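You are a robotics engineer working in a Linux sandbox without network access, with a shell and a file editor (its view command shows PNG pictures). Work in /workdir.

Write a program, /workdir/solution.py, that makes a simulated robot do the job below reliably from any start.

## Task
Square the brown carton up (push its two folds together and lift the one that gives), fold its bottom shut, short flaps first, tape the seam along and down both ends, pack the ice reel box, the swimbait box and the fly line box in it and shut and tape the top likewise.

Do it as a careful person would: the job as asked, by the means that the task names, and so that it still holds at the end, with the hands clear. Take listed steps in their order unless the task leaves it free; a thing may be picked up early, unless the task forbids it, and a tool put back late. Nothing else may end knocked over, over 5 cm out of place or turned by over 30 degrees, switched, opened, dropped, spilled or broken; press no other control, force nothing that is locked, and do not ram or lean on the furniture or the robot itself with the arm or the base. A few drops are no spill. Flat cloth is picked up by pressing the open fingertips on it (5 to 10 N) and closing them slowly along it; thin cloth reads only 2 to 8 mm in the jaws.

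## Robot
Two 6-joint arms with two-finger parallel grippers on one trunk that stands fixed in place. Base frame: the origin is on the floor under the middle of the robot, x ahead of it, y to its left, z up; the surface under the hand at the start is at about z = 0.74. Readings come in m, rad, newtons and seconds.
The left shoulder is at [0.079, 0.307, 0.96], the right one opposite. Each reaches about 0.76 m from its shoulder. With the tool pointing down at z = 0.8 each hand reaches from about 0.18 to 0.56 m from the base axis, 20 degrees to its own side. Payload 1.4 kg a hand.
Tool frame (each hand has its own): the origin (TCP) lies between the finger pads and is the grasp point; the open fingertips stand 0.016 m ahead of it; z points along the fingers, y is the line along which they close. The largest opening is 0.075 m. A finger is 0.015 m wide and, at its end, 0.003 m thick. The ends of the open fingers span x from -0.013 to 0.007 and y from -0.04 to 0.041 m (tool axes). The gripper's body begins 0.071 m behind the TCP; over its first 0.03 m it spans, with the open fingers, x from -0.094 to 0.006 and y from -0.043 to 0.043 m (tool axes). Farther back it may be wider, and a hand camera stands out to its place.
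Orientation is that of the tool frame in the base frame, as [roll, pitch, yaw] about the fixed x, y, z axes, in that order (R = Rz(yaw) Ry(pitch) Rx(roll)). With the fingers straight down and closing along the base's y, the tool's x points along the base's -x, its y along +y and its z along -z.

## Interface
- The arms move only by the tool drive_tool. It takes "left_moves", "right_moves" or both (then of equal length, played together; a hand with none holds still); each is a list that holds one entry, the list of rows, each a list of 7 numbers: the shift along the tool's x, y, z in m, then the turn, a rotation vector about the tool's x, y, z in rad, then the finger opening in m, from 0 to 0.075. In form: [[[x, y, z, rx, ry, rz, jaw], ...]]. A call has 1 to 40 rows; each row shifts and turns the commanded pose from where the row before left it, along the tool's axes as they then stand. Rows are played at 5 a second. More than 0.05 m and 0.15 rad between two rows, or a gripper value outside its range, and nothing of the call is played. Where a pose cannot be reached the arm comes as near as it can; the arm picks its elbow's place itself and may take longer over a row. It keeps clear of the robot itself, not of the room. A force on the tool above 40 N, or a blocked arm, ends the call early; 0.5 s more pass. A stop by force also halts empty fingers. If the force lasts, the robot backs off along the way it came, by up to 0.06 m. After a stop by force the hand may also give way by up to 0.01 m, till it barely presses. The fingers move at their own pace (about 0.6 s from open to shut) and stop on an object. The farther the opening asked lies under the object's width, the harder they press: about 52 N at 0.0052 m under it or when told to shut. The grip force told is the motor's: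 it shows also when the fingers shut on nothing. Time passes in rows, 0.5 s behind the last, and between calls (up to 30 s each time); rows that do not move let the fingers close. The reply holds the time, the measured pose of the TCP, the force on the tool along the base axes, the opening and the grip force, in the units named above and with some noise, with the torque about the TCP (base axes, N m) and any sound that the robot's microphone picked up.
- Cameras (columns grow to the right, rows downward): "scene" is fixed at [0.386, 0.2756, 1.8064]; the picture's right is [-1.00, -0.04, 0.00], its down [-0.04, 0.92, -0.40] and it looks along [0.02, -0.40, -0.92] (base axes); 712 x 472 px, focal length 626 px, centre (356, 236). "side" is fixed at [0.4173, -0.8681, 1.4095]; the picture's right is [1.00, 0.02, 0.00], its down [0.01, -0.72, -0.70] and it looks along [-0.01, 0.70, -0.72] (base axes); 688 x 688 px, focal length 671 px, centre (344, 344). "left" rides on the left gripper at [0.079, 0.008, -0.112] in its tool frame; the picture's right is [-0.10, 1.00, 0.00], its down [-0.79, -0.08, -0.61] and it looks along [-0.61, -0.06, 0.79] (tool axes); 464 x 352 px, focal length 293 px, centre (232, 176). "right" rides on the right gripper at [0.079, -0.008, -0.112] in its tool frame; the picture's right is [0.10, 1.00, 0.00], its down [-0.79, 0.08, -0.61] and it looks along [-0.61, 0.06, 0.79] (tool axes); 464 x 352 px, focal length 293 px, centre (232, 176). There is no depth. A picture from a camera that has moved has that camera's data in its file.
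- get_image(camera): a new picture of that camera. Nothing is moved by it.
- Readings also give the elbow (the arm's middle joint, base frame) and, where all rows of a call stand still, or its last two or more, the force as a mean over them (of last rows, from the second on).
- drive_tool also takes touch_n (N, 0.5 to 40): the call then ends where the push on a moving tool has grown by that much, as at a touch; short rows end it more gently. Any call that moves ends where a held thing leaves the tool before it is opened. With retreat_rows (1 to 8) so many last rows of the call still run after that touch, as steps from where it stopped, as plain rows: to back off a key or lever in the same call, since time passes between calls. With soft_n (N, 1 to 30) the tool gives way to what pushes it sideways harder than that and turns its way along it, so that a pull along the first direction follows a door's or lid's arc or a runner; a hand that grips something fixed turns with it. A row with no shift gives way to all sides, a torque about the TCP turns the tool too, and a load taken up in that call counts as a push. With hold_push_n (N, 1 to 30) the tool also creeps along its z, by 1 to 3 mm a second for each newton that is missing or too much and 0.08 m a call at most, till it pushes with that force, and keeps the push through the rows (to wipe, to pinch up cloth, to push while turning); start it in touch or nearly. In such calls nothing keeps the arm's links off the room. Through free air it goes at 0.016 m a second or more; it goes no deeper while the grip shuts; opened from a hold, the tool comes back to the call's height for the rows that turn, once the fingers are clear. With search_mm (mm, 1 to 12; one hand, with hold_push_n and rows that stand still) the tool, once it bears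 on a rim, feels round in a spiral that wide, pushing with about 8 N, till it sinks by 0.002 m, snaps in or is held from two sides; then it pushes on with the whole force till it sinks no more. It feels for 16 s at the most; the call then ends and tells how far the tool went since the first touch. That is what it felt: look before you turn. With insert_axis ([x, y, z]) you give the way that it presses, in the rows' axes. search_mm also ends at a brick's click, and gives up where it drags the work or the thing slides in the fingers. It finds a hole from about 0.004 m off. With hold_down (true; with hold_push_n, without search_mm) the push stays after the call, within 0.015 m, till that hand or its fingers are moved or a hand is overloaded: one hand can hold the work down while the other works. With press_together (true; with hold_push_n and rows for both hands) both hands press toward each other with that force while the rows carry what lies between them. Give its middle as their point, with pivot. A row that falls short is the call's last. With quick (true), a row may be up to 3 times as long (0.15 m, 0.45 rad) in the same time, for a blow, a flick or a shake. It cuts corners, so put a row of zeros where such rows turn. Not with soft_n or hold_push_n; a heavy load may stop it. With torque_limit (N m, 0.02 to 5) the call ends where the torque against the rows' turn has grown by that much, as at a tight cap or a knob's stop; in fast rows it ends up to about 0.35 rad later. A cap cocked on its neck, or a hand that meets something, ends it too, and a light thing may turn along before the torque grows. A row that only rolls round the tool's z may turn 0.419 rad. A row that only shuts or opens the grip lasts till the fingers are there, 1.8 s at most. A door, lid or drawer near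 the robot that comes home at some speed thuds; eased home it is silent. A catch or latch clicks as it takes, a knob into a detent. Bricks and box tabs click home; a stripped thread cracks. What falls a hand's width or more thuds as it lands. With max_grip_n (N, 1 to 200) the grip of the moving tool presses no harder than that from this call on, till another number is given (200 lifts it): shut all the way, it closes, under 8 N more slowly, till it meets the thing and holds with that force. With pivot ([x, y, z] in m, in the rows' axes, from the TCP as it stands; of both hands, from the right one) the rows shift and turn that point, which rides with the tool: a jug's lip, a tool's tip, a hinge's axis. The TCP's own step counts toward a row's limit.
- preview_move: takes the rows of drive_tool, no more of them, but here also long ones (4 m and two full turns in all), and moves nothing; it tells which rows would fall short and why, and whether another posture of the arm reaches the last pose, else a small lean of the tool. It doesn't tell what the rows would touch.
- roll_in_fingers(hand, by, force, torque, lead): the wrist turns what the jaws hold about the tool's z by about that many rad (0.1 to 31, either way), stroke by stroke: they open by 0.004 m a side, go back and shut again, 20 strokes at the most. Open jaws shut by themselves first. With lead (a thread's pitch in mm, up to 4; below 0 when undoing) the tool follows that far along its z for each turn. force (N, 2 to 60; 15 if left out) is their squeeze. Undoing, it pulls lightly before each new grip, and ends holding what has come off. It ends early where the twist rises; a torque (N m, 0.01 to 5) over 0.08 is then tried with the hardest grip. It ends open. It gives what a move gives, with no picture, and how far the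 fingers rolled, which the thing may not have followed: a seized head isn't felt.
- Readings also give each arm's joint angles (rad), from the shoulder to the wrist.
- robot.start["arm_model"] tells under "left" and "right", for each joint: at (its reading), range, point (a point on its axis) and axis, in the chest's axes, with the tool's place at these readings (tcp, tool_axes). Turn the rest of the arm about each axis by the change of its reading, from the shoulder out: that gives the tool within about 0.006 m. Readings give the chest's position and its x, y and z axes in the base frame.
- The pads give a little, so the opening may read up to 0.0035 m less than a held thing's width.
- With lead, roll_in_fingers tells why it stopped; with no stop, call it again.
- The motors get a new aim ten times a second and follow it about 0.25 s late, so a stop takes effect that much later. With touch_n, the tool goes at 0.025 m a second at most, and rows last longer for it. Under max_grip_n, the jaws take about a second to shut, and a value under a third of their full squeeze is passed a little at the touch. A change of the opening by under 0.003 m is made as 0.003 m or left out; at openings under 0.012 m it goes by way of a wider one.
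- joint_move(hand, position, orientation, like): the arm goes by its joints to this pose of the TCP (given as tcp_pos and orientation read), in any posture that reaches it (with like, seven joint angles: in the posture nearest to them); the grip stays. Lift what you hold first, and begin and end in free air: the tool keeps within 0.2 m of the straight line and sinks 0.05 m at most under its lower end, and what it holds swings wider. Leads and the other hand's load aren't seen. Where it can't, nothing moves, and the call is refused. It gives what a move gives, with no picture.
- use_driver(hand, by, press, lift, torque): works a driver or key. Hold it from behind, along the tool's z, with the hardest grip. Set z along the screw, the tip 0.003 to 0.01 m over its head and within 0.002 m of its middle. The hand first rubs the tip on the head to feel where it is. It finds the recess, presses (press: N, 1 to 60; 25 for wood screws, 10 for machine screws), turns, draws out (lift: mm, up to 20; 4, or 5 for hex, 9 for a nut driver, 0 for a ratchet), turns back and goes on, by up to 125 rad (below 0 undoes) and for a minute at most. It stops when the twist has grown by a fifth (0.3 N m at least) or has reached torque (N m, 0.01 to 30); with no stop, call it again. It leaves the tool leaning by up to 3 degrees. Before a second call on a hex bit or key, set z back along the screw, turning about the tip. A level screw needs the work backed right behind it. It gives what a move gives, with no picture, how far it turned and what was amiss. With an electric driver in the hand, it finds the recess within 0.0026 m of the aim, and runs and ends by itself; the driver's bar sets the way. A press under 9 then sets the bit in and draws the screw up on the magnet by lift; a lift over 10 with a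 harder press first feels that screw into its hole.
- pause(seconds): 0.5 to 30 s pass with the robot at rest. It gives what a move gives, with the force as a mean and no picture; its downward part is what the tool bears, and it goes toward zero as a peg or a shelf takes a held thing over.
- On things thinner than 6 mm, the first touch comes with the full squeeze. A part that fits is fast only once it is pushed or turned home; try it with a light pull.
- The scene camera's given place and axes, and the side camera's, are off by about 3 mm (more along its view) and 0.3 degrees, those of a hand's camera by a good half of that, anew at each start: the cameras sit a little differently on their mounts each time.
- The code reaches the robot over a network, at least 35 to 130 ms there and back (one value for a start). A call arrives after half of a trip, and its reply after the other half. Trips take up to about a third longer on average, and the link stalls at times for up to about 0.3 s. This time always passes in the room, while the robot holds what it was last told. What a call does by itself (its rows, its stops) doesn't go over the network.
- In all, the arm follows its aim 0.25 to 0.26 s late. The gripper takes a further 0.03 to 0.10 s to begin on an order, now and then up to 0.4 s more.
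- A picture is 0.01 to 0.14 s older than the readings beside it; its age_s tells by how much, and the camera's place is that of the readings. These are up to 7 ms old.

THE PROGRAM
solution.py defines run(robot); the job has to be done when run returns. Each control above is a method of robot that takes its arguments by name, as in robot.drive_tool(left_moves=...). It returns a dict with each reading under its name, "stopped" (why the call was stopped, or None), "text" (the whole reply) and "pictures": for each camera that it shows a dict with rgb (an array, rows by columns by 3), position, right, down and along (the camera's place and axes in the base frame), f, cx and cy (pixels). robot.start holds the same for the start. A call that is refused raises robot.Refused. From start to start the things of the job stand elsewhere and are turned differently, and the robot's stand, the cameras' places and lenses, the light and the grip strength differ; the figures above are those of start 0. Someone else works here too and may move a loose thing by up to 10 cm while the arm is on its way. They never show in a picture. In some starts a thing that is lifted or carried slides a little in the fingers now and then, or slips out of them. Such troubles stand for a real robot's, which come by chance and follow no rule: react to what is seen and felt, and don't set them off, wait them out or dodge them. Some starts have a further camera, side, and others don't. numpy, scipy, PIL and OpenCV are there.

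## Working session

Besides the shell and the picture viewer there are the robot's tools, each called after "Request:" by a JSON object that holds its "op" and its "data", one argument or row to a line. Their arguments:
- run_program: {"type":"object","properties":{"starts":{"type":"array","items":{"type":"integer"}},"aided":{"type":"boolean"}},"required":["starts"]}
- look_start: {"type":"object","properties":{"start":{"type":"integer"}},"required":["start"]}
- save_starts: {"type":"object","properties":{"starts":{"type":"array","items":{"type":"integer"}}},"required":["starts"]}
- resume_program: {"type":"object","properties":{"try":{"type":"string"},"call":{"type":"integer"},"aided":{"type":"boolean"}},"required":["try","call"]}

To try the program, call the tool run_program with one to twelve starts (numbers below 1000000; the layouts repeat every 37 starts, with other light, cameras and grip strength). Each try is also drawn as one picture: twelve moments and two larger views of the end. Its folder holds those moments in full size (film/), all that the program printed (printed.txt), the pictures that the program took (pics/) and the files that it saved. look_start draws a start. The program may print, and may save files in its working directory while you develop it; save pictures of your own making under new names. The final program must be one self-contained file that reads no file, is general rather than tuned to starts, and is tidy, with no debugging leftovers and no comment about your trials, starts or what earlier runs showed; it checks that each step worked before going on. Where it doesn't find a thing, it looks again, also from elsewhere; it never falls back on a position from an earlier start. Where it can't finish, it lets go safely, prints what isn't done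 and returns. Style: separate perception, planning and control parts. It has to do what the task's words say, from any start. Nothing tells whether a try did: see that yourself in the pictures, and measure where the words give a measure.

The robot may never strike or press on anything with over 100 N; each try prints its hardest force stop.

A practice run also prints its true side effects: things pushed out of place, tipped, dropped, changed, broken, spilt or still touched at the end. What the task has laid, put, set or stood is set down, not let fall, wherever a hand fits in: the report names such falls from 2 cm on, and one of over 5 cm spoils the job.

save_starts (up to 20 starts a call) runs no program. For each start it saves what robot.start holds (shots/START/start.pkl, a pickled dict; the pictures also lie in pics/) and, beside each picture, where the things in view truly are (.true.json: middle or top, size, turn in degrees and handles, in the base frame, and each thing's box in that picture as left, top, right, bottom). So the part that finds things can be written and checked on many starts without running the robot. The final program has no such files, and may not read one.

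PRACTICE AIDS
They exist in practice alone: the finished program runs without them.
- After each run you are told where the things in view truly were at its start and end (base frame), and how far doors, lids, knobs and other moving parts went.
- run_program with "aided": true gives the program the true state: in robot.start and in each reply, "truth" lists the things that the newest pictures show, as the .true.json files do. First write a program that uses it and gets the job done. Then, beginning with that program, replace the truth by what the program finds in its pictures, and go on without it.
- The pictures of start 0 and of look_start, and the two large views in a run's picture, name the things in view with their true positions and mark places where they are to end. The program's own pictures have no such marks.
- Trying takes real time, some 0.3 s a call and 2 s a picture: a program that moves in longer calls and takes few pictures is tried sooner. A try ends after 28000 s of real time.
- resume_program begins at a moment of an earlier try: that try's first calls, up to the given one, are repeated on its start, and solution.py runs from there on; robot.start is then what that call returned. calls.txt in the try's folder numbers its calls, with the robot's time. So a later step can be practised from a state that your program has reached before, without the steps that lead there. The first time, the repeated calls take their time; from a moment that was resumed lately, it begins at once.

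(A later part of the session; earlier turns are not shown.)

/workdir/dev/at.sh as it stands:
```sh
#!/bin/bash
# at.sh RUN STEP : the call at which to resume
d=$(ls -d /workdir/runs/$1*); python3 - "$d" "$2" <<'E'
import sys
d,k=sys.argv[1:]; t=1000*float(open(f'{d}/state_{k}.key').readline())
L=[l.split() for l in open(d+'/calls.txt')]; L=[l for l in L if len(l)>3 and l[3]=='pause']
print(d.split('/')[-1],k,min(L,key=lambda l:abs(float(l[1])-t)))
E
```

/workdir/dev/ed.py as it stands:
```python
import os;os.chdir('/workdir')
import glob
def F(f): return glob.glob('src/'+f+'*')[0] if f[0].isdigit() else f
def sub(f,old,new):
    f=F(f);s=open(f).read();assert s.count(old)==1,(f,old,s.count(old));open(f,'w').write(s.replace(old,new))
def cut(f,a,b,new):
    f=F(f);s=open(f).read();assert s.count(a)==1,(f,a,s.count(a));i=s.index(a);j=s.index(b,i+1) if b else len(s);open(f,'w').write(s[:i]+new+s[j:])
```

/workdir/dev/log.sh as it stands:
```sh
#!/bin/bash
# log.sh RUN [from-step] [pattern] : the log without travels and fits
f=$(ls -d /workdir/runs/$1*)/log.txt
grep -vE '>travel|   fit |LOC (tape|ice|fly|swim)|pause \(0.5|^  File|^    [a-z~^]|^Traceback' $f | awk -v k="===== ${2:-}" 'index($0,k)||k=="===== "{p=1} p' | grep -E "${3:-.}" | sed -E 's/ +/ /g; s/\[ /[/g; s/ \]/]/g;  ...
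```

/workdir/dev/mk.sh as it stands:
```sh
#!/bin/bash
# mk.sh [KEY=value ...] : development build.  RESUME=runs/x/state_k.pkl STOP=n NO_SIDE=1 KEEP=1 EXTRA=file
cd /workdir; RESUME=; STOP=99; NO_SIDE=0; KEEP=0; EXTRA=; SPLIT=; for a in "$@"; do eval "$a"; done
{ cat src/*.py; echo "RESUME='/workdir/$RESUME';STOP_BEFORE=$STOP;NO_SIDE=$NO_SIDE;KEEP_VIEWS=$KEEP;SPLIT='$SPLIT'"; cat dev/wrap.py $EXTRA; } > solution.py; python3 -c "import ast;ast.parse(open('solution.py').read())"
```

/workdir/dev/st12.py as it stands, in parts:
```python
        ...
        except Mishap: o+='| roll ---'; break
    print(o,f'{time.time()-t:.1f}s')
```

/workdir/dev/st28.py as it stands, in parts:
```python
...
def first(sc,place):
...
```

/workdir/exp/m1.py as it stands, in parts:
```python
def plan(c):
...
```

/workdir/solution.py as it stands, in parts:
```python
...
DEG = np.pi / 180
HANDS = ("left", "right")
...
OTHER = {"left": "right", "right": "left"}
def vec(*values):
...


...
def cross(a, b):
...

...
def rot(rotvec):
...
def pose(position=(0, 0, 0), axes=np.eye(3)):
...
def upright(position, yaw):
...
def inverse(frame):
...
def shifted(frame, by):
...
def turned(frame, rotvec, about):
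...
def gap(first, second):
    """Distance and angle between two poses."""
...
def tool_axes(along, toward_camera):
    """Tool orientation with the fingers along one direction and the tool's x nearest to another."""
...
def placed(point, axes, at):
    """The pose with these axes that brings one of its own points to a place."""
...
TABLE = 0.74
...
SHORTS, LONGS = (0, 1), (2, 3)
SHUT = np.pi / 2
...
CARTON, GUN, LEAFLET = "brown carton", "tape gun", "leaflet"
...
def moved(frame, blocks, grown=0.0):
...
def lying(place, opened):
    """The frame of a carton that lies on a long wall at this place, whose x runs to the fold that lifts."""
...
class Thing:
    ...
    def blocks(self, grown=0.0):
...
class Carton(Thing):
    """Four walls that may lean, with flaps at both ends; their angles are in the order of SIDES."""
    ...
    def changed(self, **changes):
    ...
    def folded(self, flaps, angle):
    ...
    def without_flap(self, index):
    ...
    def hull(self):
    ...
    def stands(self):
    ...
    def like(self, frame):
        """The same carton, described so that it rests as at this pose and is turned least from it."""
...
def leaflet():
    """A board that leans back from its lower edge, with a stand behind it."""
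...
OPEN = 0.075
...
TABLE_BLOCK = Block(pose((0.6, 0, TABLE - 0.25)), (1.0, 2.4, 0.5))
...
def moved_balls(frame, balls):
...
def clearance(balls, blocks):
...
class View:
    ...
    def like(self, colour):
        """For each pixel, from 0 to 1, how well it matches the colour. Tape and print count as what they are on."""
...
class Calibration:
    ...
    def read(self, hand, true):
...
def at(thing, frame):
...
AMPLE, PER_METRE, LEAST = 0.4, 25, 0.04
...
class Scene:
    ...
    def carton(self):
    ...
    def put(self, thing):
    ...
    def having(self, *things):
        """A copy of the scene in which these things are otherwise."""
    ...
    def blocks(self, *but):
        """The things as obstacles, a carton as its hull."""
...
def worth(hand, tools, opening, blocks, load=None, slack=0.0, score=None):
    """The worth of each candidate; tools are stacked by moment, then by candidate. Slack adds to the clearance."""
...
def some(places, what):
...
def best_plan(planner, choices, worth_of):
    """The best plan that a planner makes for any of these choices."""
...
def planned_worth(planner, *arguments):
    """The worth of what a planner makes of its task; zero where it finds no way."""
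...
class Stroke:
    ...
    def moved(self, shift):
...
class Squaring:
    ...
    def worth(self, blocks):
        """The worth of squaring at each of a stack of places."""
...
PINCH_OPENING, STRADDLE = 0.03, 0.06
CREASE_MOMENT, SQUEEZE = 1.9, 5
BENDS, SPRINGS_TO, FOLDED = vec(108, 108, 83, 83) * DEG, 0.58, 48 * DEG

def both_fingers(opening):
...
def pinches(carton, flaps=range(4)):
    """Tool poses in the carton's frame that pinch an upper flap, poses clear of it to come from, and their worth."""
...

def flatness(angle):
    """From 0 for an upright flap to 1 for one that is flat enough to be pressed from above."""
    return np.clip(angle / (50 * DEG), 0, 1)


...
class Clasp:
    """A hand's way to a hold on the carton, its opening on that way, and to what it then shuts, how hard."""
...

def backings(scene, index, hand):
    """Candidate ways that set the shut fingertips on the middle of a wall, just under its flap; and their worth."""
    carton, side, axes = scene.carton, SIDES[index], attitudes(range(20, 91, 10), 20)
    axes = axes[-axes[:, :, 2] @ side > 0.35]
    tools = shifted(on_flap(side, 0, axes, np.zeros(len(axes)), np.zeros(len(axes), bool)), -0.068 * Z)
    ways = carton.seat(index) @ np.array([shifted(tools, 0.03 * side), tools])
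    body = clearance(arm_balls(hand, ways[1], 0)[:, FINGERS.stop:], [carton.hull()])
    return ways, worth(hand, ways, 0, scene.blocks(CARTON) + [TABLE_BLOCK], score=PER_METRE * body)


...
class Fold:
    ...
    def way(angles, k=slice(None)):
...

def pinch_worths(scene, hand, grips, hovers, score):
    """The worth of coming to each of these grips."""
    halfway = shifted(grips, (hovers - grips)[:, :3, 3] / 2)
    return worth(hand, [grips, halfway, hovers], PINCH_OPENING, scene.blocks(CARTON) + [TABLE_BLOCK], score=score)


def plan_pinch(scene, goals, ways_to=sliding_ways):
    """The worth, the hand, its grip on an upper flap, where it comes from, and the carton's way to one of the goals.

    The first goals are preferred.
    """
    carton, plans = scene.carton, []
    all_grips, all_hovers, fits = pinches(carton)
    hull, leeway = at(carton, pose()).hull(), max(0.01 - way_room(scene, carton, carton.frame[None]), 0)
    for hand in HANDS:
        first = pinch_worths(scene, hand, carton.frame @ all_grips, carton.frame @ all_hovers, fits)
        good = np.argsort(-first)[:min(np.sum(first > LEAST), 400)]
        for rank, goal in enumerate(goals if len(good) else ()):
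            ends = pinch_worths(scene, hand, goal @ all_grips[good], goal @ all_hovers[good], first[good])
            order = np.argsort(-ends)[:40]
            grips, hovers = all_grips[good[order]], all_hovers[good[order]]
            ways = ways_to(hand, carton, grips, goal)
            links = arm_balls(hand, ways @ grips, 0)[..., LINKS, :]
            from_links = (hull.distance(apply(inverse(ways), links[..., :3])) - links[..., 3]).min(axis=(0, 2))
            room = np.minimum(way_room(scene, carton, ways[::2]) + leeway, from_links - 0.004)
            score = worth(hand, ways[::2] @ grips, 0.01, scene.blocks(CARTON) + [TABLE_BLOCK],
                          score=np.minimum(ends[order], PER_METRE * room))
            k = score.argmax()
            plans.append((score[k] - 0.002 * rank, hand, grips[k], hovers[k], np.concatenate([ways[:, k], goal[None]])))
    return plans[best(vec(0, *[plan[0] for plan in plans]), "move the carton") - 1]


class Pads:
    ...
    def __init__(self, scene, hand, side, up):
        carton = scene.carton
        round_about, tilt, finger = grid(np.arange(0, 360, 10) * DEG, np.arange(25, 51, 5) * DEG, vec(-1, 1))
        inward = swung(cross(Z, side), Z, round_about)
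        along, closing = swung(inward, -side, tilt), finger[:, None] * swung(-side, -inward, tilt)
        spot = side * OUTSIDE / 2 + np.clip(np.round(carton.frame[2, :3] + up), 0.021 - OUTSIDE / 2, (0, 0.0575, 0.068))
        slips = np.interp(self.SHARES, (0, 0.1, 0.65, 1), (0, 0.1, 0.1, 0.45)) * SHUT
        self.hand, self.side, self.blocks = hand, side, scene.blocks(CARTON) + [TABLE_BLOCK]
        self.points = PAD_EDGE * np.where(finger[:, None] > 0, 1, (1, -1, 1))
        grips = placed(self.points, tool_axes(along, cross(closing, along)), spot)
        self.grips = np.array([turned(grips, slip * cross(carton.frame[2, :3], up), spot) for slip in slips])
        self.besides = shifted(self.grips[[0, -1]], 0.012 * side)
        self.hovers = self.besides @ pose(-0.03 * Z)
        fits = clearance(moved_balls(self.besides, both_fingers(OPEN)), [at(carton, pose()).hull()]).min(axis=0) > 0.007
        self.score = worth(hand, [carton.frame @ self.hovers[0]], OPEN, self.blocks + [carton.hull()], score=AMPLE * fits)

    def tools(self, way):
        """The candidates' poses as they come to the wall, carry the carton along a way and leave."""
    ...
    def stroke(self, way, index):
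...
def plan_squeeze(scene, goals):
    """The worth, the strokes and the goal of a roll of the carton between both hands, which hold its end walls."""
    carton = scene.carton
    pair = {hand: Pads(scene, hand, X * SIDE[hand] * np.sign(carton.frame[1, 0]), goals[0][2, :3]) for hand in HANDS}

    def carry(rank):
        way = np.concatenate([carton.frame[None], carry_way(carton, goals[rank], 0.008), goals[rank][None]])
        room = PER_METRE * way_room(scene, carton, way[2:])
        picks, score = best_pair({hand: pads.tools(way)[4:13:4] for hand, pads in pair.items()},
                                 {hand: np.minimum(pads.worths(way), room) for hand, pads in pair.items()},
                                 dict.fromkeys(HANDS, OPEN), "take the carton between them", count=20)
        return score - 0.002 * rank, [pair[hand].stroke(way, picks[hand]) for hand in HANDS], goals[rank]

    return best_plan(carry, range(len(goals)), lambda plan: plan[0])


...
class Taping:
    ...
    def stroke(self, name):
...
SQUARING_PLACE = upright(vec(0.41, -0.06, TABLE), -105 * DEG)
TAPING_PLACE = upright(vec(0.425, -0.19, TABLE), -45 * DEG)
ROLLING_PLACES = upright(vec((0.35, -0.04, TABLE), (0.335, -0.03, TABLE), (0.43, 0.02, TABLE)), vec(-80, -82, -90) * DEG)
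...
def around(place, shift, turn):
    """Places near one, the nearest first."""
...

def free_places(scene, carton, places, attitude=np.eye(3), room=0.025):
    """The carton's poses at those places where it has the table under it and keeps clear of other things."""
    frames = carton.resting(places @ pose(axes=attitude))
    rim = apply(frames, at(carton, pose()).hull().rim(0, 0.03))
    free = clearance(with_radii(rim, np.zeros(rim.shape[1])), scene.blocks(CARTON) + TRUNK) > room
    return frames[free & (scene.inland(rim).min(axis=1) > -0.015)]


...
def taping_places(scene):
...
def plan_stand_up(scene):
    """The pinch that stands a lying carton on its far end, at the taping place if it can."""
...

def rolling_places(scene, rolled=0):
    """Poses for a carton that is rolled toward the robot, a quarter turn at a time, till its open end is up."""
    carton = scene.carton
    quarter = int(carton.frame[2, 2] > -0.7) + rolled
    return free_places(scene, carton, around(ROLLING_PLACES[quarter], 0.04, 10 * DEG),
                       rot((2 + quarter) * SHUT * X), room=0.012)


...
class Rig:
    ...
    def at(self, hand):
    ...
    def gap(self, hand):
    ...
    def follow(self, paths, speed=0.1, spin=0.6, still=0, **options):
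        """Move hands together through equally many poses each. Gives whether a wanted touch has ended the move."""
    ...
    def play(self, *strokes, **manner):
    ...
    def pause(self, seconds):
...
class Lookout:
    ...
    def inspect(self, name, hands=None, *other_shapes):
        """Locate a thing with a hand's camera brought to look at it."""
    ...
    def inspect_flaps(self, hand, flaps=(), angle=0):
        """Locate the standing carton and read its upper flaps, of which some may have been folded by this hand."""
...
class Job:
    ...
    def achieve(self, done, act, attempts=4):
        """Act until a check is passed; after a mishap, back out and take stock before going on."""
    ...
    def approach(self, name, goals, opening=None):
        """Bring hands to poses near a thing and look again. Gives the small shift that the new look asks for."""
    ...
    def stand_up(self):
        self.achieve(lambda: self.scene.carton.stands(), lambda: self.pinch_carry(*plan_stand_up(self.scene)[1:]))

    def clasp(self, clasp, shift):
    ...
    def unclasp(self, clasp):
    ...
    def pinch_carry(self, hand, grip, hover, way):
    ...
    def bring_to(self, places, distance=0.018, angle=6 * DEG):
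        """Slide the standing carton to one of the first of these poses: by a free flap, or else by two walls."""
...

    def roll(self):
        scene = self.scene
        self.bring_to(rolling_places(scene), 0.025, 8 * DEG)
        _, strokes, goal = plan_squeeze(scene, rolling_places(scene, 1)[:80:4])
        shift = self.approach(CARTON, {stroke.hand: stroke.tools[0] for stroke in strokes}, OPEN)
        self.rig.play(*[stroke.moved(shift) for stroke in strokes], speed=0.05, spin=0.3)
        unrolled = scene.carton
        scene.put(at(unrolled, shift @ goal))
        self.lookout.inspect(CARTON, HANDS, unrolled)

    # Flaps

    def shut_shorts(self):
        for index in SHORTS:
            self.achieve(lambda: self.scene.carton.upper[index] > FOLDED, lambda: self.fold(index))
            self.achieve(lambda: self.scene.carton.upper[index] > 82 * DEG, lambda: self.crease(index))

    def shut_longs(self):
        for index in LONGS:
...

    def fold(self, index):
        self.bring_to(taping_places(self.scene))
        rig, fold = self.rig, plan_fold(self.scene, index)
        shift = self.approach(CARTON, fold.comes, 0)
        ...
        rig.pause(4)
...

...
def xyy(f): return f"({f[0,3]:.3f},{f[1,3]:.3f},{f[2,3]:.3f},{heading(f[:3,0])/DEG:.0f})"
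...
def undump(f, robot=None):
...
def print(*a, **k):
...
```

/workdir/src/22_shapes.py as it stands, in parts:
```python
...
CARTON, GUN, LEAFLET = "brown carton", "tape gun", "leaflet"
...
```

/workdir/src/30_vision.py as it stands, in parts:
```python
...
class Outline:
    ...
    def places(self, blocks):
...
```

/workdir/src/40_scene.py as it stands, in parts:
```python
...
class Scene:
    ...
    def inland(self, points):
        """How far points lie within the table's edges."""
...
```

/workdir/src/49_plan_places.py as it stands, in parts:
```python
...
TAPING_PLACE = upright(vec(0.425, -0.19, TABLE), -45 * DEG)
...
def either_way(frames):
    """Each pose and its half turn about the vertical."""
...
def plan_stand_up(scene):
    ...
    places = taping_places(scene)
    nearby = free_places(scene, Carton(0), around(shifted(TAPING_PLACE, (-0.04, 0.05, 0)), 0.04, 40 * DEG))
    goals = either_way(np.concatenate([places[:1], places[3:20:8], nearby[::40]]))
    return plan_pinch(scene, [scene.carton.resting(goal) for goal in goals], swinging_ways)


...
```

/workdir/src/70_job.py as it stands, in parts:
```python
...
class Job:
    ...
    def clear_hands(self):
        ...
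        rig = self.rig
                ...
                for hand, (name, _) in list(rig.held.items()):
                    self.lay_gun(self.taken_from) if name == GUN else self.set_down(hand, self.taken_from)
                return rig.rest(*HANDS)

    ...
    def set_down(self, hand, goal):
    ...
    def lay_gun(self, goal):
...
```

```bash
cd /workdir; python3 - <<'E'
exec(open('dev/ed.py').read())
sub('45','''        grips = placed(self.points, tool_axes(along, cross(closing, along)), spot)
        self.grips = np.array([turned(grips, slip * cross(carton.frame[2, :3], up), spot) for slip in slips])
''','''        grips = placed(self.points, tool_axes(along, cross(closing, along)), spot)
        grips = [turned(grips, slip * cross(carton.frame[2, :3], up), spot) for slip in slips]
        self.grips = carton.seats[int(side[0] < 0)] @ np.array(grips)
''')
sub('45','''    """The worth, the strokes and the goal of a roll of the carton between both hands, which hold its end walls."""''',
'''    """The worth, the strokes and the goal of a move of the carton between both hands, which hold its end walls."""''')
sub('45','''        fits = clearance(moved_balls(self.besides, both_fingers(OPEN)), [at(carton, pose()).hull()]).min(axis=0) > 0.007
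''','''        fits = clearance(moved_balls(self.besides, both_fingers(OPEN)), carton.solids).min(axis=0) > 0.007
''')
sub('49','''def rolling_places(''','''def lying_places(scene):
    """Poses for a lying carton from which it is easy to stand up."""
    return free_places(scene, scene.carton, around(LYING_PLACE, 0.04, 6 * DEG), rot(SHUT * X), room=0.012)


def rolling_places(''')
sub('49','TAPING_PLACE = up','LYING_PLACE = upright(vec(0.4, -0.1, TABLE), -118 * DEG)\nTAPING_PLACE = up')
E
dev/mk.sh; cat > /tmp/a.py <<'E'
exec(open('solution.py').read())
import time
for r in (4,5,0):
    job=undump(f'runs/074_start{r}/state_4.pkl')[0]; sc=job.scene; t=time.time()
    goals=lying_places(sc); print(len(goals),xyy(goals[0]), gap(goals[0],sc.carton.frame))
    try:
        w,strokes,goal=plan_squeeze(sc,goals[:40:4]); print(r,xyy(sc.carton.frame),f'{w:.2f}',xyy(goal),f'{time.time()-t:.1f}s',[s.tools[3,:3,2] for s in strokes], planned_worth(plan_stand_up,sc.having(at(sc.carton,goal))))
    except Mishap as e: print(r,xyy(sc.carton.frame),e)
for leaf,x,y,yaw in ((.554,.37,-.07,-105),(.554,.37,-.07,-95),(.554,.35,-.07,-100),(.6,.39,-.08,-96),(.7,.41,-.08,-92),(.7,.45,-.08,-92)):
    sc.put(at(leaflet(),upright(vec(leaf,-.11,TABLE),0)));sc.put(Carton(-7*DEG,frame=lying(upright(vec(x,y,TABLE),yaw*DEG),83*DEG)))
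    goals=lying_places(sc)
    try:
        w,strokes,goal=plan_squeeze(sc,goals[:40:4]); print(leaf,len(goals),xyy(sc.carton.frame),f'{w:.2f}',xyy(goal), planned_worth(plan_stand_up,sc.having(at(sc.carton,goal))))
    except Mishap as e: print(leaf,xyy(sc.carton.frame),e)
E
python3 /tmp/a.py
```

```text
8 (0.360,-0.090,0.818,-112) (np.float64(0.039039908820127416), np.float64(0.28154920073751233))
4 (0.397,-0.077,0.818,-96) 0.11 (0.360,-0.090,0.818,-112) 0.2s [array([-0.045, -0.436, -0.899]), array([ 0.077,  0.751, -0.656])] 0
349 (0.400,-0.100,0.818,-118) (np.float64(0.04730121429746722), np.float64(0.19261887350140766))
5 (0.380,-0.057,0.818,-107) 0.30 (0.400,-0.100,0.818,-118) 0.7s [array([ 0.112, -0.733, -0.671]), array([ 0.184,  0.603, -0.776])] 0.2947531754730553
5 (0.410,-0.070,0.818,-115) (np.float64(0.024671546474735385), np.float64(0.2083765067845546))
0 (0.401,-0.093,0.818,-103) 0.20 (0.410,-0.070,0.818,-115) 0.3s [array([ 0.253, -0.737, -0.626]), array([ 0.3  ,  0.663, -0.686])] 0.2787531754730546Traceback (most recent call last):
  File "/tmp/a.py", line 13, in <module>
    w,strokes,goal=plan_squeeze(sc,goals[:40:4]); print(leaf,len(goals),xyy(sc.carton.frame),f'{w:.2f}',xyy(goal), planned_worth(plan_stand_up,sc.having(at(sc.carton,goal))))
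                   ~~~~~~~~~~~~^^^^^^^^^^^^^^^^^
  File "<string>", line 1597, in plan_squeeze
IndexError: index 0 is out of bounds for axis 0 with size 0
```

```bash
cd /workdir; python3 - <<'E'
exec(open('dev/ed.py').read())
sub('44','''def backings(''','''def plan_tuck(scene):
    """Clasps on the first short flap and on a long one, and both hands' ways from there.

    A leaning carton folds flat under a push from its ends. So the hands set the walls square and bend the short
    flap in between the long ones, where it keeps the walls so. The last poses are clear of the carton.
    """
    carton = scene.carton
    square = carton.changed(lean=-0.15 * carton.lean)
    bends = np.maximum(vec(0, 0.25, 0.5, 0.75, 1, 0.8, SPRINGS_TO) * TUCK, carton.upper[0])
    stages = [carton, carton.changed(lean=0.4 * carton.lean)] + [square.folded([0], bend) for bend in bends]

    def candidates(hand, index):
        grips, hovers, fits = pinches(carton, [index])
        rides = [stage.blocks()[3 * index + 1].frame @ inverse(carton.solids[3 * index + 1].frame) for stage in stages]
        score = pinch_worths(scene, hand, rides[0] @ grips, rides[0] @ hovers, fits)
        for ride, stage in zip(rides[2::2], stages[2::2]):
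            score = worth(hand, [ride @ grips], 0.012, scene.blocks(CARTON) + stage.without_flap(index), slack=0.002, score=score)
        tools = np.array([rides[0] @ hovers] + [ride @ grips for ride in rides] + [rides[-1] @ hovers])
        return tools, worth(hand, tools[-1:], PINCH_OPENING, scene.blocks(CARTON) + stages[-1].blocks(), slack=0.004, score=score)

    def tuck(choice):
        hand, long_flap = choice
        tools, scores = {}, {}
        for each, index in ((hand, 0), (OTHER[hand], long_flap)):
            tools[each], scores[each] = candidates(each, index)
        picks, score = best_pair({each: ways[::2] for each, ways in tools.items()}, scores,
                                 dict.fromkeys(HANDS, PINCH_OPENING), "set the walls square")
        ways = {each: tools[each][:, picks[each]] for each in tools}
        return score, [Clasp(each, way[:2]) for each, way in ways.items()], {each: way[2:] for each, way in ways.items()}

    return best_plan(tuck, itertools.product(HANDS, LONGS), lambda plan: plan[0])[1:]


def backings(''')
sub('44','FOLDED = vec(108, 108, 83, 83) * DEG, 0.58, 48 * DEG','FOLDED, TUCK = vec(108, 108, 83, 83) * DEG, 0.58, 48 * DEG, 52 * DEG')
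cut('45','def pinch_worths(','def plan_pinch(','')
sub('44','def flatness(','''def pinch_worths(scene, hand, grips, hovers, score):
    """The worth of coming to each of these grips."""
    halfway = shifted(grips, (hovers - grips)[:, :3, 3] / 2)
    return worth(hand, [grips, halfway, hovers], PINCH_OPENING, scene.blocks(CARTON) + [TABLE_BLOCK], score=score)


def flatness(''')
cut('49','def lying_places(','def rolling_places(','''def lying_places(scene):
    """Poses for a lying carton at which the right hand can well take it by a flap, the best first."""
    grips, hovers, fits = pinches(scene.carton)
    frames = free_places(scene, scene.carton, around(LYING_PLACE, 0.06, 8 * DEG), rot(SHUT * X), 0.008, overhang=0.06)
    frames = some(frames[::len(frames) // 60 + 1], "to take the carton from")
    worths = [pinch_worths(scene, "right", frame @ grips, frame @ hovers, fits).max() for frame in frames]
    return frames[np.argsort(0.5 * gap(frames, scene.carton.frame)[0] - np.minimum(worths, 0.28))]


''')
sub('49','attitude=np.eye(3), room=0.025):','attitude=np.eye(3), room=0.025, overhang=0.015):')
sub('49','min(axis=1) > -0.015)]','min(axis=1) > -overhang)]')
sub('70','''        self.achieve(lambda: self.scene.carton.stands(), lambda: self.pinch_carry(*plan_stand_up(self.scene)[1:]))
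''','''        self.achieve(lambda: self.scene.carton.stands(), self.tip_up, attempts=6)

    def tip_up(self):
        if planned_worth(plan_stand_up, self.scene) < 2 * LEAST:
            self.squeeze_carry(lying_places(self.scene)[:12])
        self.pinch_carry(*plan_stand_up(self.scene)[1:])
''')
cut('70','    def roll(self):','    # Flaps','''    def roll(self):
        self.bring_to(rolling_places(self.scene), 0.025, 8 * DEG)
        self.squeeze_carry(rolling_places(self.scene, 1)[:80:4])

    def squeeze_carry(self, goals):
        scene = self.scene
        _, strokes, goal = plan_squeeze(scene, goals)
        shift = self.approach(CARTON, {stroke.hand: stroke.tools[0] for stroke in strokes}, OPEN)
        self.rig.play(*[stroke.moved(shift) for stroke in strokes], speed=0.05, spin=0.3)
        unmoved = scene.carton
        scene.put(at(unmoved, shift @ goal))
        self.lookout.inspect(CARTON, HANDS, unmoved)

''')
sub('70','''    def shut_shorts(self):
''','''    def shut_shorts(self):
        def is_square():
            return abs(self.scene.carton.lean) < 4 * DEG + 0.2 * self.scene.carton.upper[:2].max()

        self.achieve(is_square, self.tuck)
''')
sub('70','''    def fold(self, index):
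''','''    def tuck(self):
        self.bring_to(taping_places(self.scene))
        rig, (clasps, ways) = self.rig, plan_tuck(self.scene)
        shift = self.approach(CARTON, {clasp.hand: clasp.tools[0] for clasp in clasps}, PINCH_OPENING)
        for clasp in clasps:
            self.clasp(clasp, shift)
        rig.follow({hand: shift @ way[:-3] for hand, way in ways.items()}, 0.04, 0.3)
        rig.pause(4)
        rig.follow({hand: shift @ way[-3:-1] for hand, way in ways.items()}, 0.04, 0.3)
        for clasp in clasps:
            self.unclasp(clasp)
        rig.follow({hand: shift @ way[-1:] for hand, way in ways.items()}, 0.06)
        self.scene.put(self.scene.carton.changed(lean=0.3 * self.scene.carton.lean))
        self.lookout.inspect_flaps(clasps[0].hand, [0], SPRINGS_TO * TUCK)

    def fold(self, index):
''')
E
dev/mk.sh; cat > /tmp/a.py <<'E'
exec(open('solution.py').read())
import time
for r in (4,5,0):
    job=undump(f'runs/074_start{r}/state_4.pkl')[0]; sc=job.scene; t=time.time()
    goals=lying_places(sc)
    try:
        w,strokes,goal=plan_squeeze(sc,goals[:12]); print(r,xyy(sc.carton.frame),f'{w:.2f}',xyy(goal),f'{time.time()-t:.1f}s', planned_worth(plan_stand_up,sc.having(at(sc.carton,goal))))
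    except Mishap as e: print(r,xyy(sc.carton.frame),e)
for leaf,x,y,yaw in ((.554,.37,-.07,-105),(.554,.37,-.07,-95),(.554,.35,-.07,-100),(.6,.39,-.08,-96),(.7,.41,-.08,-92),(.7,.45,-.08,-92)):
    sc.put(at(leaflet(),upright(vec(leaf,-.11,TABLE),0)));sc.put(Carton(-7*DEG,frame=lying(upright(vec(x,y,TABLE),yaw*DEG),83*DEG)))
    try:
        goals=lying_places(sc)
        w,strokes,goal=plan_squeeze(sc,goals[:12]); print(leaf,len(goals),xyy(sc.carton.frame),f'{w:.2f}',xyy(goal), planned_worth(plan_stand_up,sc.having(at(sc.carton,goal))))
    except Mishap as e: print(leaf,xyy(sc.carton.frame),e)
_bp=best_pair
def best_pair(*a,**k):
    r=_bp(*a,**k); print('   pair',r[1]); return r
for r in (0,2):
    job=undump(f'runs/074_start{r}/state_5.pkl')[0]; sc=job.scene; t=time.time()
    g=taping_places(sc)[0]; sc.put(at(sc.carton.like(g),g))
    cl,ways=plan_tuck(sc); print(r,sc.carton.lean/DEG,time.time()-t,[(c.hand,(inverse(g)@c.tools[1])[:3,3],c.tools[1][:3,2]) for c in cl])
E
python3 /tmp/a.py
```

```text
4 (0.397,-0.077,0.818,-96) 0.17 (0.340,-0.100,0.818,-122) 3.1s 0.10738983922700494
5 (0.380,-0.057,0.818,-107) 0.30 (0.385,-0.070,0.818,-118) 3.6s 0.27402877321184876
0 (0.401,-0.093,0.818,-103) 0.19 (0.400,-0.100,0.818,-114) 2.9s 0.29284245306768636
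0.554 18 (0.368,-0.079,0.818,-105) 0.40 (0.355,-0.085,0.818,-110) 0
0.554 18 (0.369,-0.079,0.818,-95) 0.39 (0.355,-0.085,0.818,-110) 0
0.554 18 (0.348,-0.079,0.818,-100) 0.40 (0.355,-0.085,0.818,-110) 0
0.6 54 (0.389,-0.089,0.818,-96) 0.41 (0.385,-0.085,0.818,-118) 0.2787531754730553
0.7 54 (0.410,-0.089,0.818,-92) 0.41 (0.430,-0.085,0.818,-114) 0.2856787740000669
0.7 54 (0.450,-0.089,0.818,-92) 0.41 (0.445,-0.070,0.818,-114) 0.27947247650404755
   pair 0.12015011009159109
0 -17.723161796709494 2.4579708576202393 [('right', array([ 0.107, -0.01 ,  0.097]), array([ 0.456,  0.206, -0.866])), ('left', array([-0.048,  0.072,  0.109]), array([ 0.548, -0.536, -0.643]))]
   pair 0.11033665976749765
2 -8.509034213987624 2.464982032775879 [('right', array([ 0.11 , -0.011,  0.097]), array([ 0.406,  0.292, -0.866])), ('left', array([-0.059,  0.076,  0.109]), array([ 0.544, -0.539, -0.643]))]
```

```bash
cd /workdir; dev/mk.sh STOP=6; dev/at.sh 074_start0 5
```

```text
074_start0 5 ['126', '241.8', 's', 'pause']
```

Request:
{"op": "resume_program", "data": {
  "try": "074_start0",
  "call": 126,
  "aided": true
}}

```text
start 0: the program ran to its end; ended at 450 s after 132 calls; force stops 0; side effects: none; picture: runs/076_start0/film.png
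truly, at the start (base frame, m): brown carton middle [0.421, -0.241, 0.742], turned -97.0 degrees; ice reel box middle [0.646, 0.127, 0.76], turned -164.0 degrees; brown carton inside top [0.376, -0.236, 0.818], turned -97.0 degrees; swimbait box middle [0.503, 0.061, 0.755], turned -95.0 degrees; fly line box middle [0.344, -0.005, 0.757], turned 53.0 degrees; brown carton front bottom flap middle [0.332, -0.231, 0.742], turned to 0.0 degrees (shut 90.0, open 0.0); brown carton left bottom flap middle [0.34, -0.196, 0.748], turned to 0.0 degrees (shut 90.0, open 0.0); brown carton back bottom flap middle [0.315, -0.38, 0.751], turned to 0.0 degrees (shut 90.0, open 0.0); brown carton left wall middle [0.425, -0.206, 0.748], turned to 2.0 degrees (shut 90.0, open 0.0); brown carton right bottom flap middle [0.314, -0.415, 0.744], turned to -0.0 degrees (shut 90.0, open 0.0); brown carton back wall middle [0.403, -0.39, 0.751], turned to 178.0 degrees (shut 90.0, open 0.0); brown carton right wall middle [0.399, -0.425, 0.744], turned to 2.0 degrees (shut 90.0, open 0.0); brown carton left top flap middle [0.509, -0.216, 0.748], turned to 0.0 degrees (shut 90.0, open 0.0); brown carton front top flap middle [0.509, -0.252, 0.742], turned to 0.0 degrees (shut 90.0, open 0.0); brown carton back top flap middle [0.491, -0.401, 0.751], turned to 0.0 degrees (shut 90.0, open 0.0); brown carton right top flap middle [0.483, -0.435, 0.744], turned to -0.0 degrees (shut 90.0, open 0.0)
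truly, at the end (base frame, m): brown carton middle [0.48, -0.133, 0.866], turned 132.0 degrees; ice reel box middle [0.646, 0.127, 0.76], turned -164.0 degrees; brown carton inside top [0.422, -0.185, 0.911], turned 132.0 degrees; swimbait box middle [0.445, 0.225, 0.755], turned -35.0 degrees; fly line box middle [0.314, 0.253, 0.757], turned 85.0 degrees; brown carton back bottom flap middle [0.361, -0.231, 0.955], turned to 0.0 degrees (shut 90.0, open 0.0); brown carton right wall middle [0.346, -0.099, 0.866], turned to 87.4 degrees (shut 90.0, open 0.0); brown carton right bottom flap middle [0.37, -0.128, 0.911], turned to 94.0 degrees (shut 90.0, open 0.0); brown carton left bottom flap middle [0.471, -0.236, 0.913], turned to 90.1 degrees (shut 90.0, open 0.0); brown carton front bottom flap middle [0.48, -0.133, 0.955], turned to -0.1 degrees (shut 90.0, open 0.0); brown carton back wall middle [0.361, -0.231, 0.866], turned to 92.6 degrees (shut 90.0, open 0.0); brown carton right top flap middle [0.346, -0.099, 0.782], turned to -0.0 degrees (shut 90.0, open 0.0); brown carton left wall middle [0.495, -0.266, 0.866], turned to 87.4 degrees (shut 90.0, open 0.0); brown carton front top flap middle [0.479, -0.134, 0.778], turned to 1.3 degrees (shut 90.0, open 0.0); brown carton back top flap middle [0.361, -0.231, 0.778], turned to 0.5 degrees (shut 90.0, open 0.0); brown carton left top flap middle [0.495, -0.266, 0.782], turned to 0.0 degrees (shut 90.0, open 0.0)
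truly, parts that move: brown carton front bottom flap turns from 90 (shut) to 0 (open) degrees: 0 at the start, -0.3 to 0.9 on the way, -0.1 at the end; brown carton left bottom flap turns from 90 (shut) to 0 (open) degrees: 0 at the start, -2.9 to 149.9 on the way, 90.1 at the end; brown carton back bottom flap turns from 90 (shut) to 0 (open) degrees: 0 at the start, 0 to 0 on the way, 0 at the end; brown carton left wall turns from 90 (shut) to 0 (open) degrees: 2 at the start, 2 to 135 on the way, 87.4 at the end; brown carton right bottom flap turns from 90 (shut) to 0 (open) degrees: -0 at the start, -0 to 150.6 on the way, 94 at the end; brown carton back wall turns from 90 (shut) to 0 (open) degrees: 178 at the start, 45 to 178 on the way, 92.6 at the end; brown carton right wall turns from 90 (shut) to 0 (open) degrees: 2 at the start, 2 to 135 on the way, 87.4 at the end; brown carton left top flap turns from 90 (shut) to 0 (open) degrees: 0 at the start, 0 to 0 on the way, 0 at the end
state 074_start0/state_5.pkl 0.001
end call 258 t=450 real=255 w87 b 90 94 -0 0 t 0 -0 1 0 @0.480,-0.133,0.866 y132 t90
```

```bash
cd /workdir; W=230 dev/log.sh 076 5 'FLAPS|fold:|tuck|fingers|clasp|PRINT|pinch_c' | head -30
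```

```text
[132 251s] clasp:2558 | r[.465 -.272 .965] e[-1 0 3] 0.4d F[0 -1 1] g30 w72 b 2 0 0 0 t 0 0 2 0 @.452,-.154,.866 y142 t90
[133 253s] fingers right 2.7mm 51.7N
[134 255s] pinch_carry:2571 | r[.489 -.274 .965] e[-3 -1 1] 0.6d F[0 0 0] g3 f7:lbf-4 w73 b 2 0 0 0 t 0 -0? 2 0 @.489,-.156,.867 y135 t90
[135 256s] pinch_carry:2572 | r[0.49 -.274 .964] e[-2 0 2] 0.4d F[0 -1 0] g3 f7:lbf-4 w72 b 2 0 0 0 t 0 -0? 2 0 @.490,-.156,.867 y135 t90
[136 257s] fingers right 29.6mm 0.1N
[137 259s] pinch_carry:2575 | r[.446 -.296 1.023] e[0 0 0] 0.6d F[0 0 -1] g30 w73 b 1 0 0 0 t 0 0 2 0 @.490,-.156,.866 y135 t90
[150 276s] clasp:2558 | r[0.48 -0.28 .969] e[-1 -1 3] 0.2d F[0 0 0] g30 w73 b 1 0 0 0 t 0 0 2 0 @.490,-.156,.866 y135 t90
[151 277s] fingers right 2.7mm 51.7N
[152 279s] clasp:2558 | l[.439 -.105 .976] e[-1 2 0] 0.6d F[-1 2 -1] g30 w72 b 1 0 0 0 t 0 0 2 0 @.490,-.156,.866 y135 t90
[153 281s] fingers left 2.7mm 51.9N
[154 287s] tuck:2636 | r[.457 -0.26 .948] e[0 0 2] 0.6d F[2 0 0] g3 f1:lbf-4 | l[.421 -.086 .977] e[-1 -1 1] 0.4d F[1 -1 0] g3 f7:fbf-3 w93 b 52 0 0 0 t 0 0 1 0 @.473,-.135,.866 y136 t90
[156 293s] tuck:2638 | r[.469 -.271 .962] e[1 -1 3] 0.5d F[0 0 -1] g3 f7:lbf-6 | l[.422 -.086 .977] e[0 0 1] 0.3d F[-1 0 2] g3 f7:fbf-3 w93 b 31 0 1 0 t 0 0 1 0 @.473,-.134,.867 y136 t90
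[157 295s] fingers right 29.6mm 0.1N
[158 296s] fingers left 29.6mm 0.1N
[159 298s] tuck:2641 | r[.441 -.256 1.011] e[1 1 0] 0.3d F[0 0 -1] g30 | l[.385 -.049 1.022] e[2 0 1] 0.4d F[1 -1 0] g30 w91 b 28 0 1 0 t 0 0 1 0 @.473,-.134,.866 y136 t90
[168 304s] FLAPS (.421,-.191,.867,-44) err[1.3 -1.6 1] -0.4d lean0.2 up[29 1 1 0] w91 b 28 0 1 0 t 0 0 1 0 @.473,-.134,.866 y136 t90
[175 315s] fold:2649 | r[.453 -.244 .916] e[8 -3 9] 2.4d F[1 -1 4] g0 f1:lbf+2 | l[0.32 -.098 .901] e[2 0 1] 0.6d F[-1 1 0] g0 w90 b 110 0 1 0 t 0 0 1 1 @.473,-.137,.866 y135 t90
[177 323s] fold:2652 | r[.465 -.251 .998] e[1 -1 2] 0.6d F[0 1 -1] g0 | l[.301 -.083 .905] e[0 1 -1] 0.6d F[0 -1 -1] g0 w88 b 63 0 1 0 t 0 0 1 0 @.476,-.137,.866 y136 t90
[186 328s] FLAPS (.421,-.190,.867,-44) err[0.2 0.9 1] +0.3d lean-1.8 up[65 -1 1 0] w88 b 63 0 1 0 t 0 0 1 0 @.476,-.137,.866 y136 t90
[191 335s] clasp:2558 | r[.465 -.282 .897] e[0 0 5] 0.2d F[1 0 2] g60 f1:lbf+2 w88 b 129 0 1 0 t 0 0 1 0 @.476,-.137,.866 y136 t90
[192 338s] fingers right 25.0mm 4.0N
[194 349s] fingers right 59.7mm 0.6N
[204 359s] FLAPS (.423,-.196,.867,-42) err[1.1 -0.8 1] -0.3d lean-1.9 up[90 -1 1 0] w88 b 91 0 1 0 t 0 0 1 0 @.475,-.140,.866 y139 t90
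[211 376s] fold:2649 | l[.355 -.136 .899] e[6 -8 7] 2.8d F[0 0 2] g0 f1:rbf+1 | r[.513 -.289 .907] e[-1 1 -1] 0.1d F[1 -1 0] g0 w88 b 90 123 1 0 t 0 0 1 0 @.448,-.116,.883 y140 t90
[213 384s] fold:2652 | l[0.34 -.126 1.002] e[1 -1 -3] 0.4d F[0 0 -1] g0 | r[.534 -.306 0.91] e[1 1 1] 0.3d F[-2 1 0] g0 w87 b 90 72 1 0 t 0 0 1? 0 @.437,-.106,.866 y141 t90
[222 390s] FLAPS (.387,-.163,.867,-39) err[1.1 0.4 1] -0.2d lean-2.5 up[88 71 1 0] w87 b 90 72 1 0 t 0 0 1 0 @.437,-.106,.866 y141 t90
[227 398s] clasp:2558 | l[.426 -.099 .965] e[0 0 2] 0.3d F[0 0 0] g30 w87 b 90 72 1 0 t 0 0 1 0 @.437,-.106,.866 y141 t90
[228 400s] fingers left 2.7mm 51.7N
[229 402s] pinch_carry:2571 | l[.469 -.127 .965] e[-1 1 -1] 0.5d F[-2 1 -2] g3 f1:fbf-4 w87 b 90 72 0 0 t 0 0 1 0 @.482,-.134,.871 y135 t91
[230 403s] pinch_carry:2572 | l[0.47 -.128 .965] e[-1 1 1] 0.5d F[0 0 -1] g3 f6:fbf-5 w87 b 90 72 0 0 t 0 0 1 0 @.482,-.135,.870 y135 t91
```

```bash
cd /workdir; python3 - <<'E'
exec(open('dev/ed.py').read())
sub('44','vec(108, 108, 83, 83)','vec(100, 100, 83, 83)')
sub('49','''    return frames[free & (scene.inland(rim).min(axis=1) > -overhang)]
''','''    support = scene.inland(rim).min(axis=1) + overhang
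    return some(frames[free & (support > min(0, support[free].max(initial=-0.03) - 0.01))], "for the carton")
''')
sub('49','''    frames = some(frames[::len(frames) // 60 + 1], "to take the carton from")
''','''    frames = frames[::len(frames) // 60 + 1]
''')
sub('49','''    nearby = free_places(scene, Carton(0), around(shifted(TAPING_PLACE, (-0.04, 0.05, 0)), 0.04, 40 * DEG))
    goals = either_way(np.concatenate([places[:1], places[3:20:8], nearby[::40]]))
''','''    goals = either_way(np.concatenate([places[:1], places[3:20:8], places[40::40]]))
''')
sub('70','''                    self.lay_gun(self.taken_from) if name == GUN else self.set_down(hand, self.taken_from)
''','''                    if name == GUN:
                        self.lay_gun(self.taken_from)
                    else:
                        self.set_down(hand, self.taken_from)
''')
E
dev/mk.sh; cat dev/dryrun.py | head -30
```

```text
"""dryrun.py K.. : plan the whole job with perfect perception and a perfect robot"""
import sys,glob,time,pickle,traceback,io,os
sys.path[:0]=['/workdir/dev']
from fake import Fake
from layouts import truth
src=''.join(open(f).read() for f in sorted(glob.glob('/workdir/src/*.py')));open('/tmp/dry_src.py','w').write(src)
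exec(compile(src,'/tmp/dry_src.py','exec'))
np.set_printoptions(precision=3,suppress=True,linewidth=200)
LEAF=pickle.load(open('/workdir/dev/leaf.pkl','rb'));LAY=pickle.load(open('/workdir/dev/lay.pkl','rb')) if os.path.exists('/workdir/dev/lay.pkl') else {}
def xyy(f): return f"({f[0,3]:.3f},{f[1,3]:.3f},{heading(f[:3,0])/DEG:.0f})"
def survey(self):
    s=self.scene;T=truth(K);x,y,a=LEAF[K];s.put(at(leaflet(),upright(vec(x,y,TABLE),a)));c=T['brown carton']
    near,gun=LAY.get(K,(.25,(.44,-.5)))
    s.table=np.array([[-1,0,near],[0,1,-.38],[1,0,-1.],[0,-1,-.8]])
    s.put(Carton(frame=lying(upright(vec(*c['centre'][:2],TABLE),c['yaw']*DEG),FLAT)))
    for n in ITEMS: s.put(at(item(n),upright(vec(*T[n]['centre']),T[n]['yaw']*DEG)))
    s.put(at(tape_gun(),upright(vec(*gun,.769),10*DEG)));self.rig.rest(*HANDS)
Lookout.survey=survey;Lookout.locate=lambda s,name,views,*a:s.scene.things[name];Lookout.glance=lambda *a:True;Lookout.inspect_flaps=lambda s,h,f=(),a=0:s.scene.put(s.scene.carton.folded(f,a));Rig.view=lambda *a:None
Rig.gap=lambda s,h: s.fake_gap[h] if s.openings[h]==0 and h in s.fake_gap else s.openings[h]
Rig.fake_gap={}
exec(open('/workdir/dev/dry_extra.py').read())
for K in map(int,sys.argv[1:]) if len(sys.argv)>1 else range(37):
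    robot=Fake(K);job=Job(robot);o=f'{K:2}';t=time.time();notes=[]
    for i,(name,step) in enumerate(job.steps()):
        try: step()
        except Exception as e:
            o+=f' FAIL {name}: {e}'
            if not isinstance(e,Mishap):traceback.print_exc()
            break
    print(o,*notes,f"| {robot.r['clock']:.0f}s {robot.n} calls, cpu {time.time()-t:.0f}s",flush=True)
```

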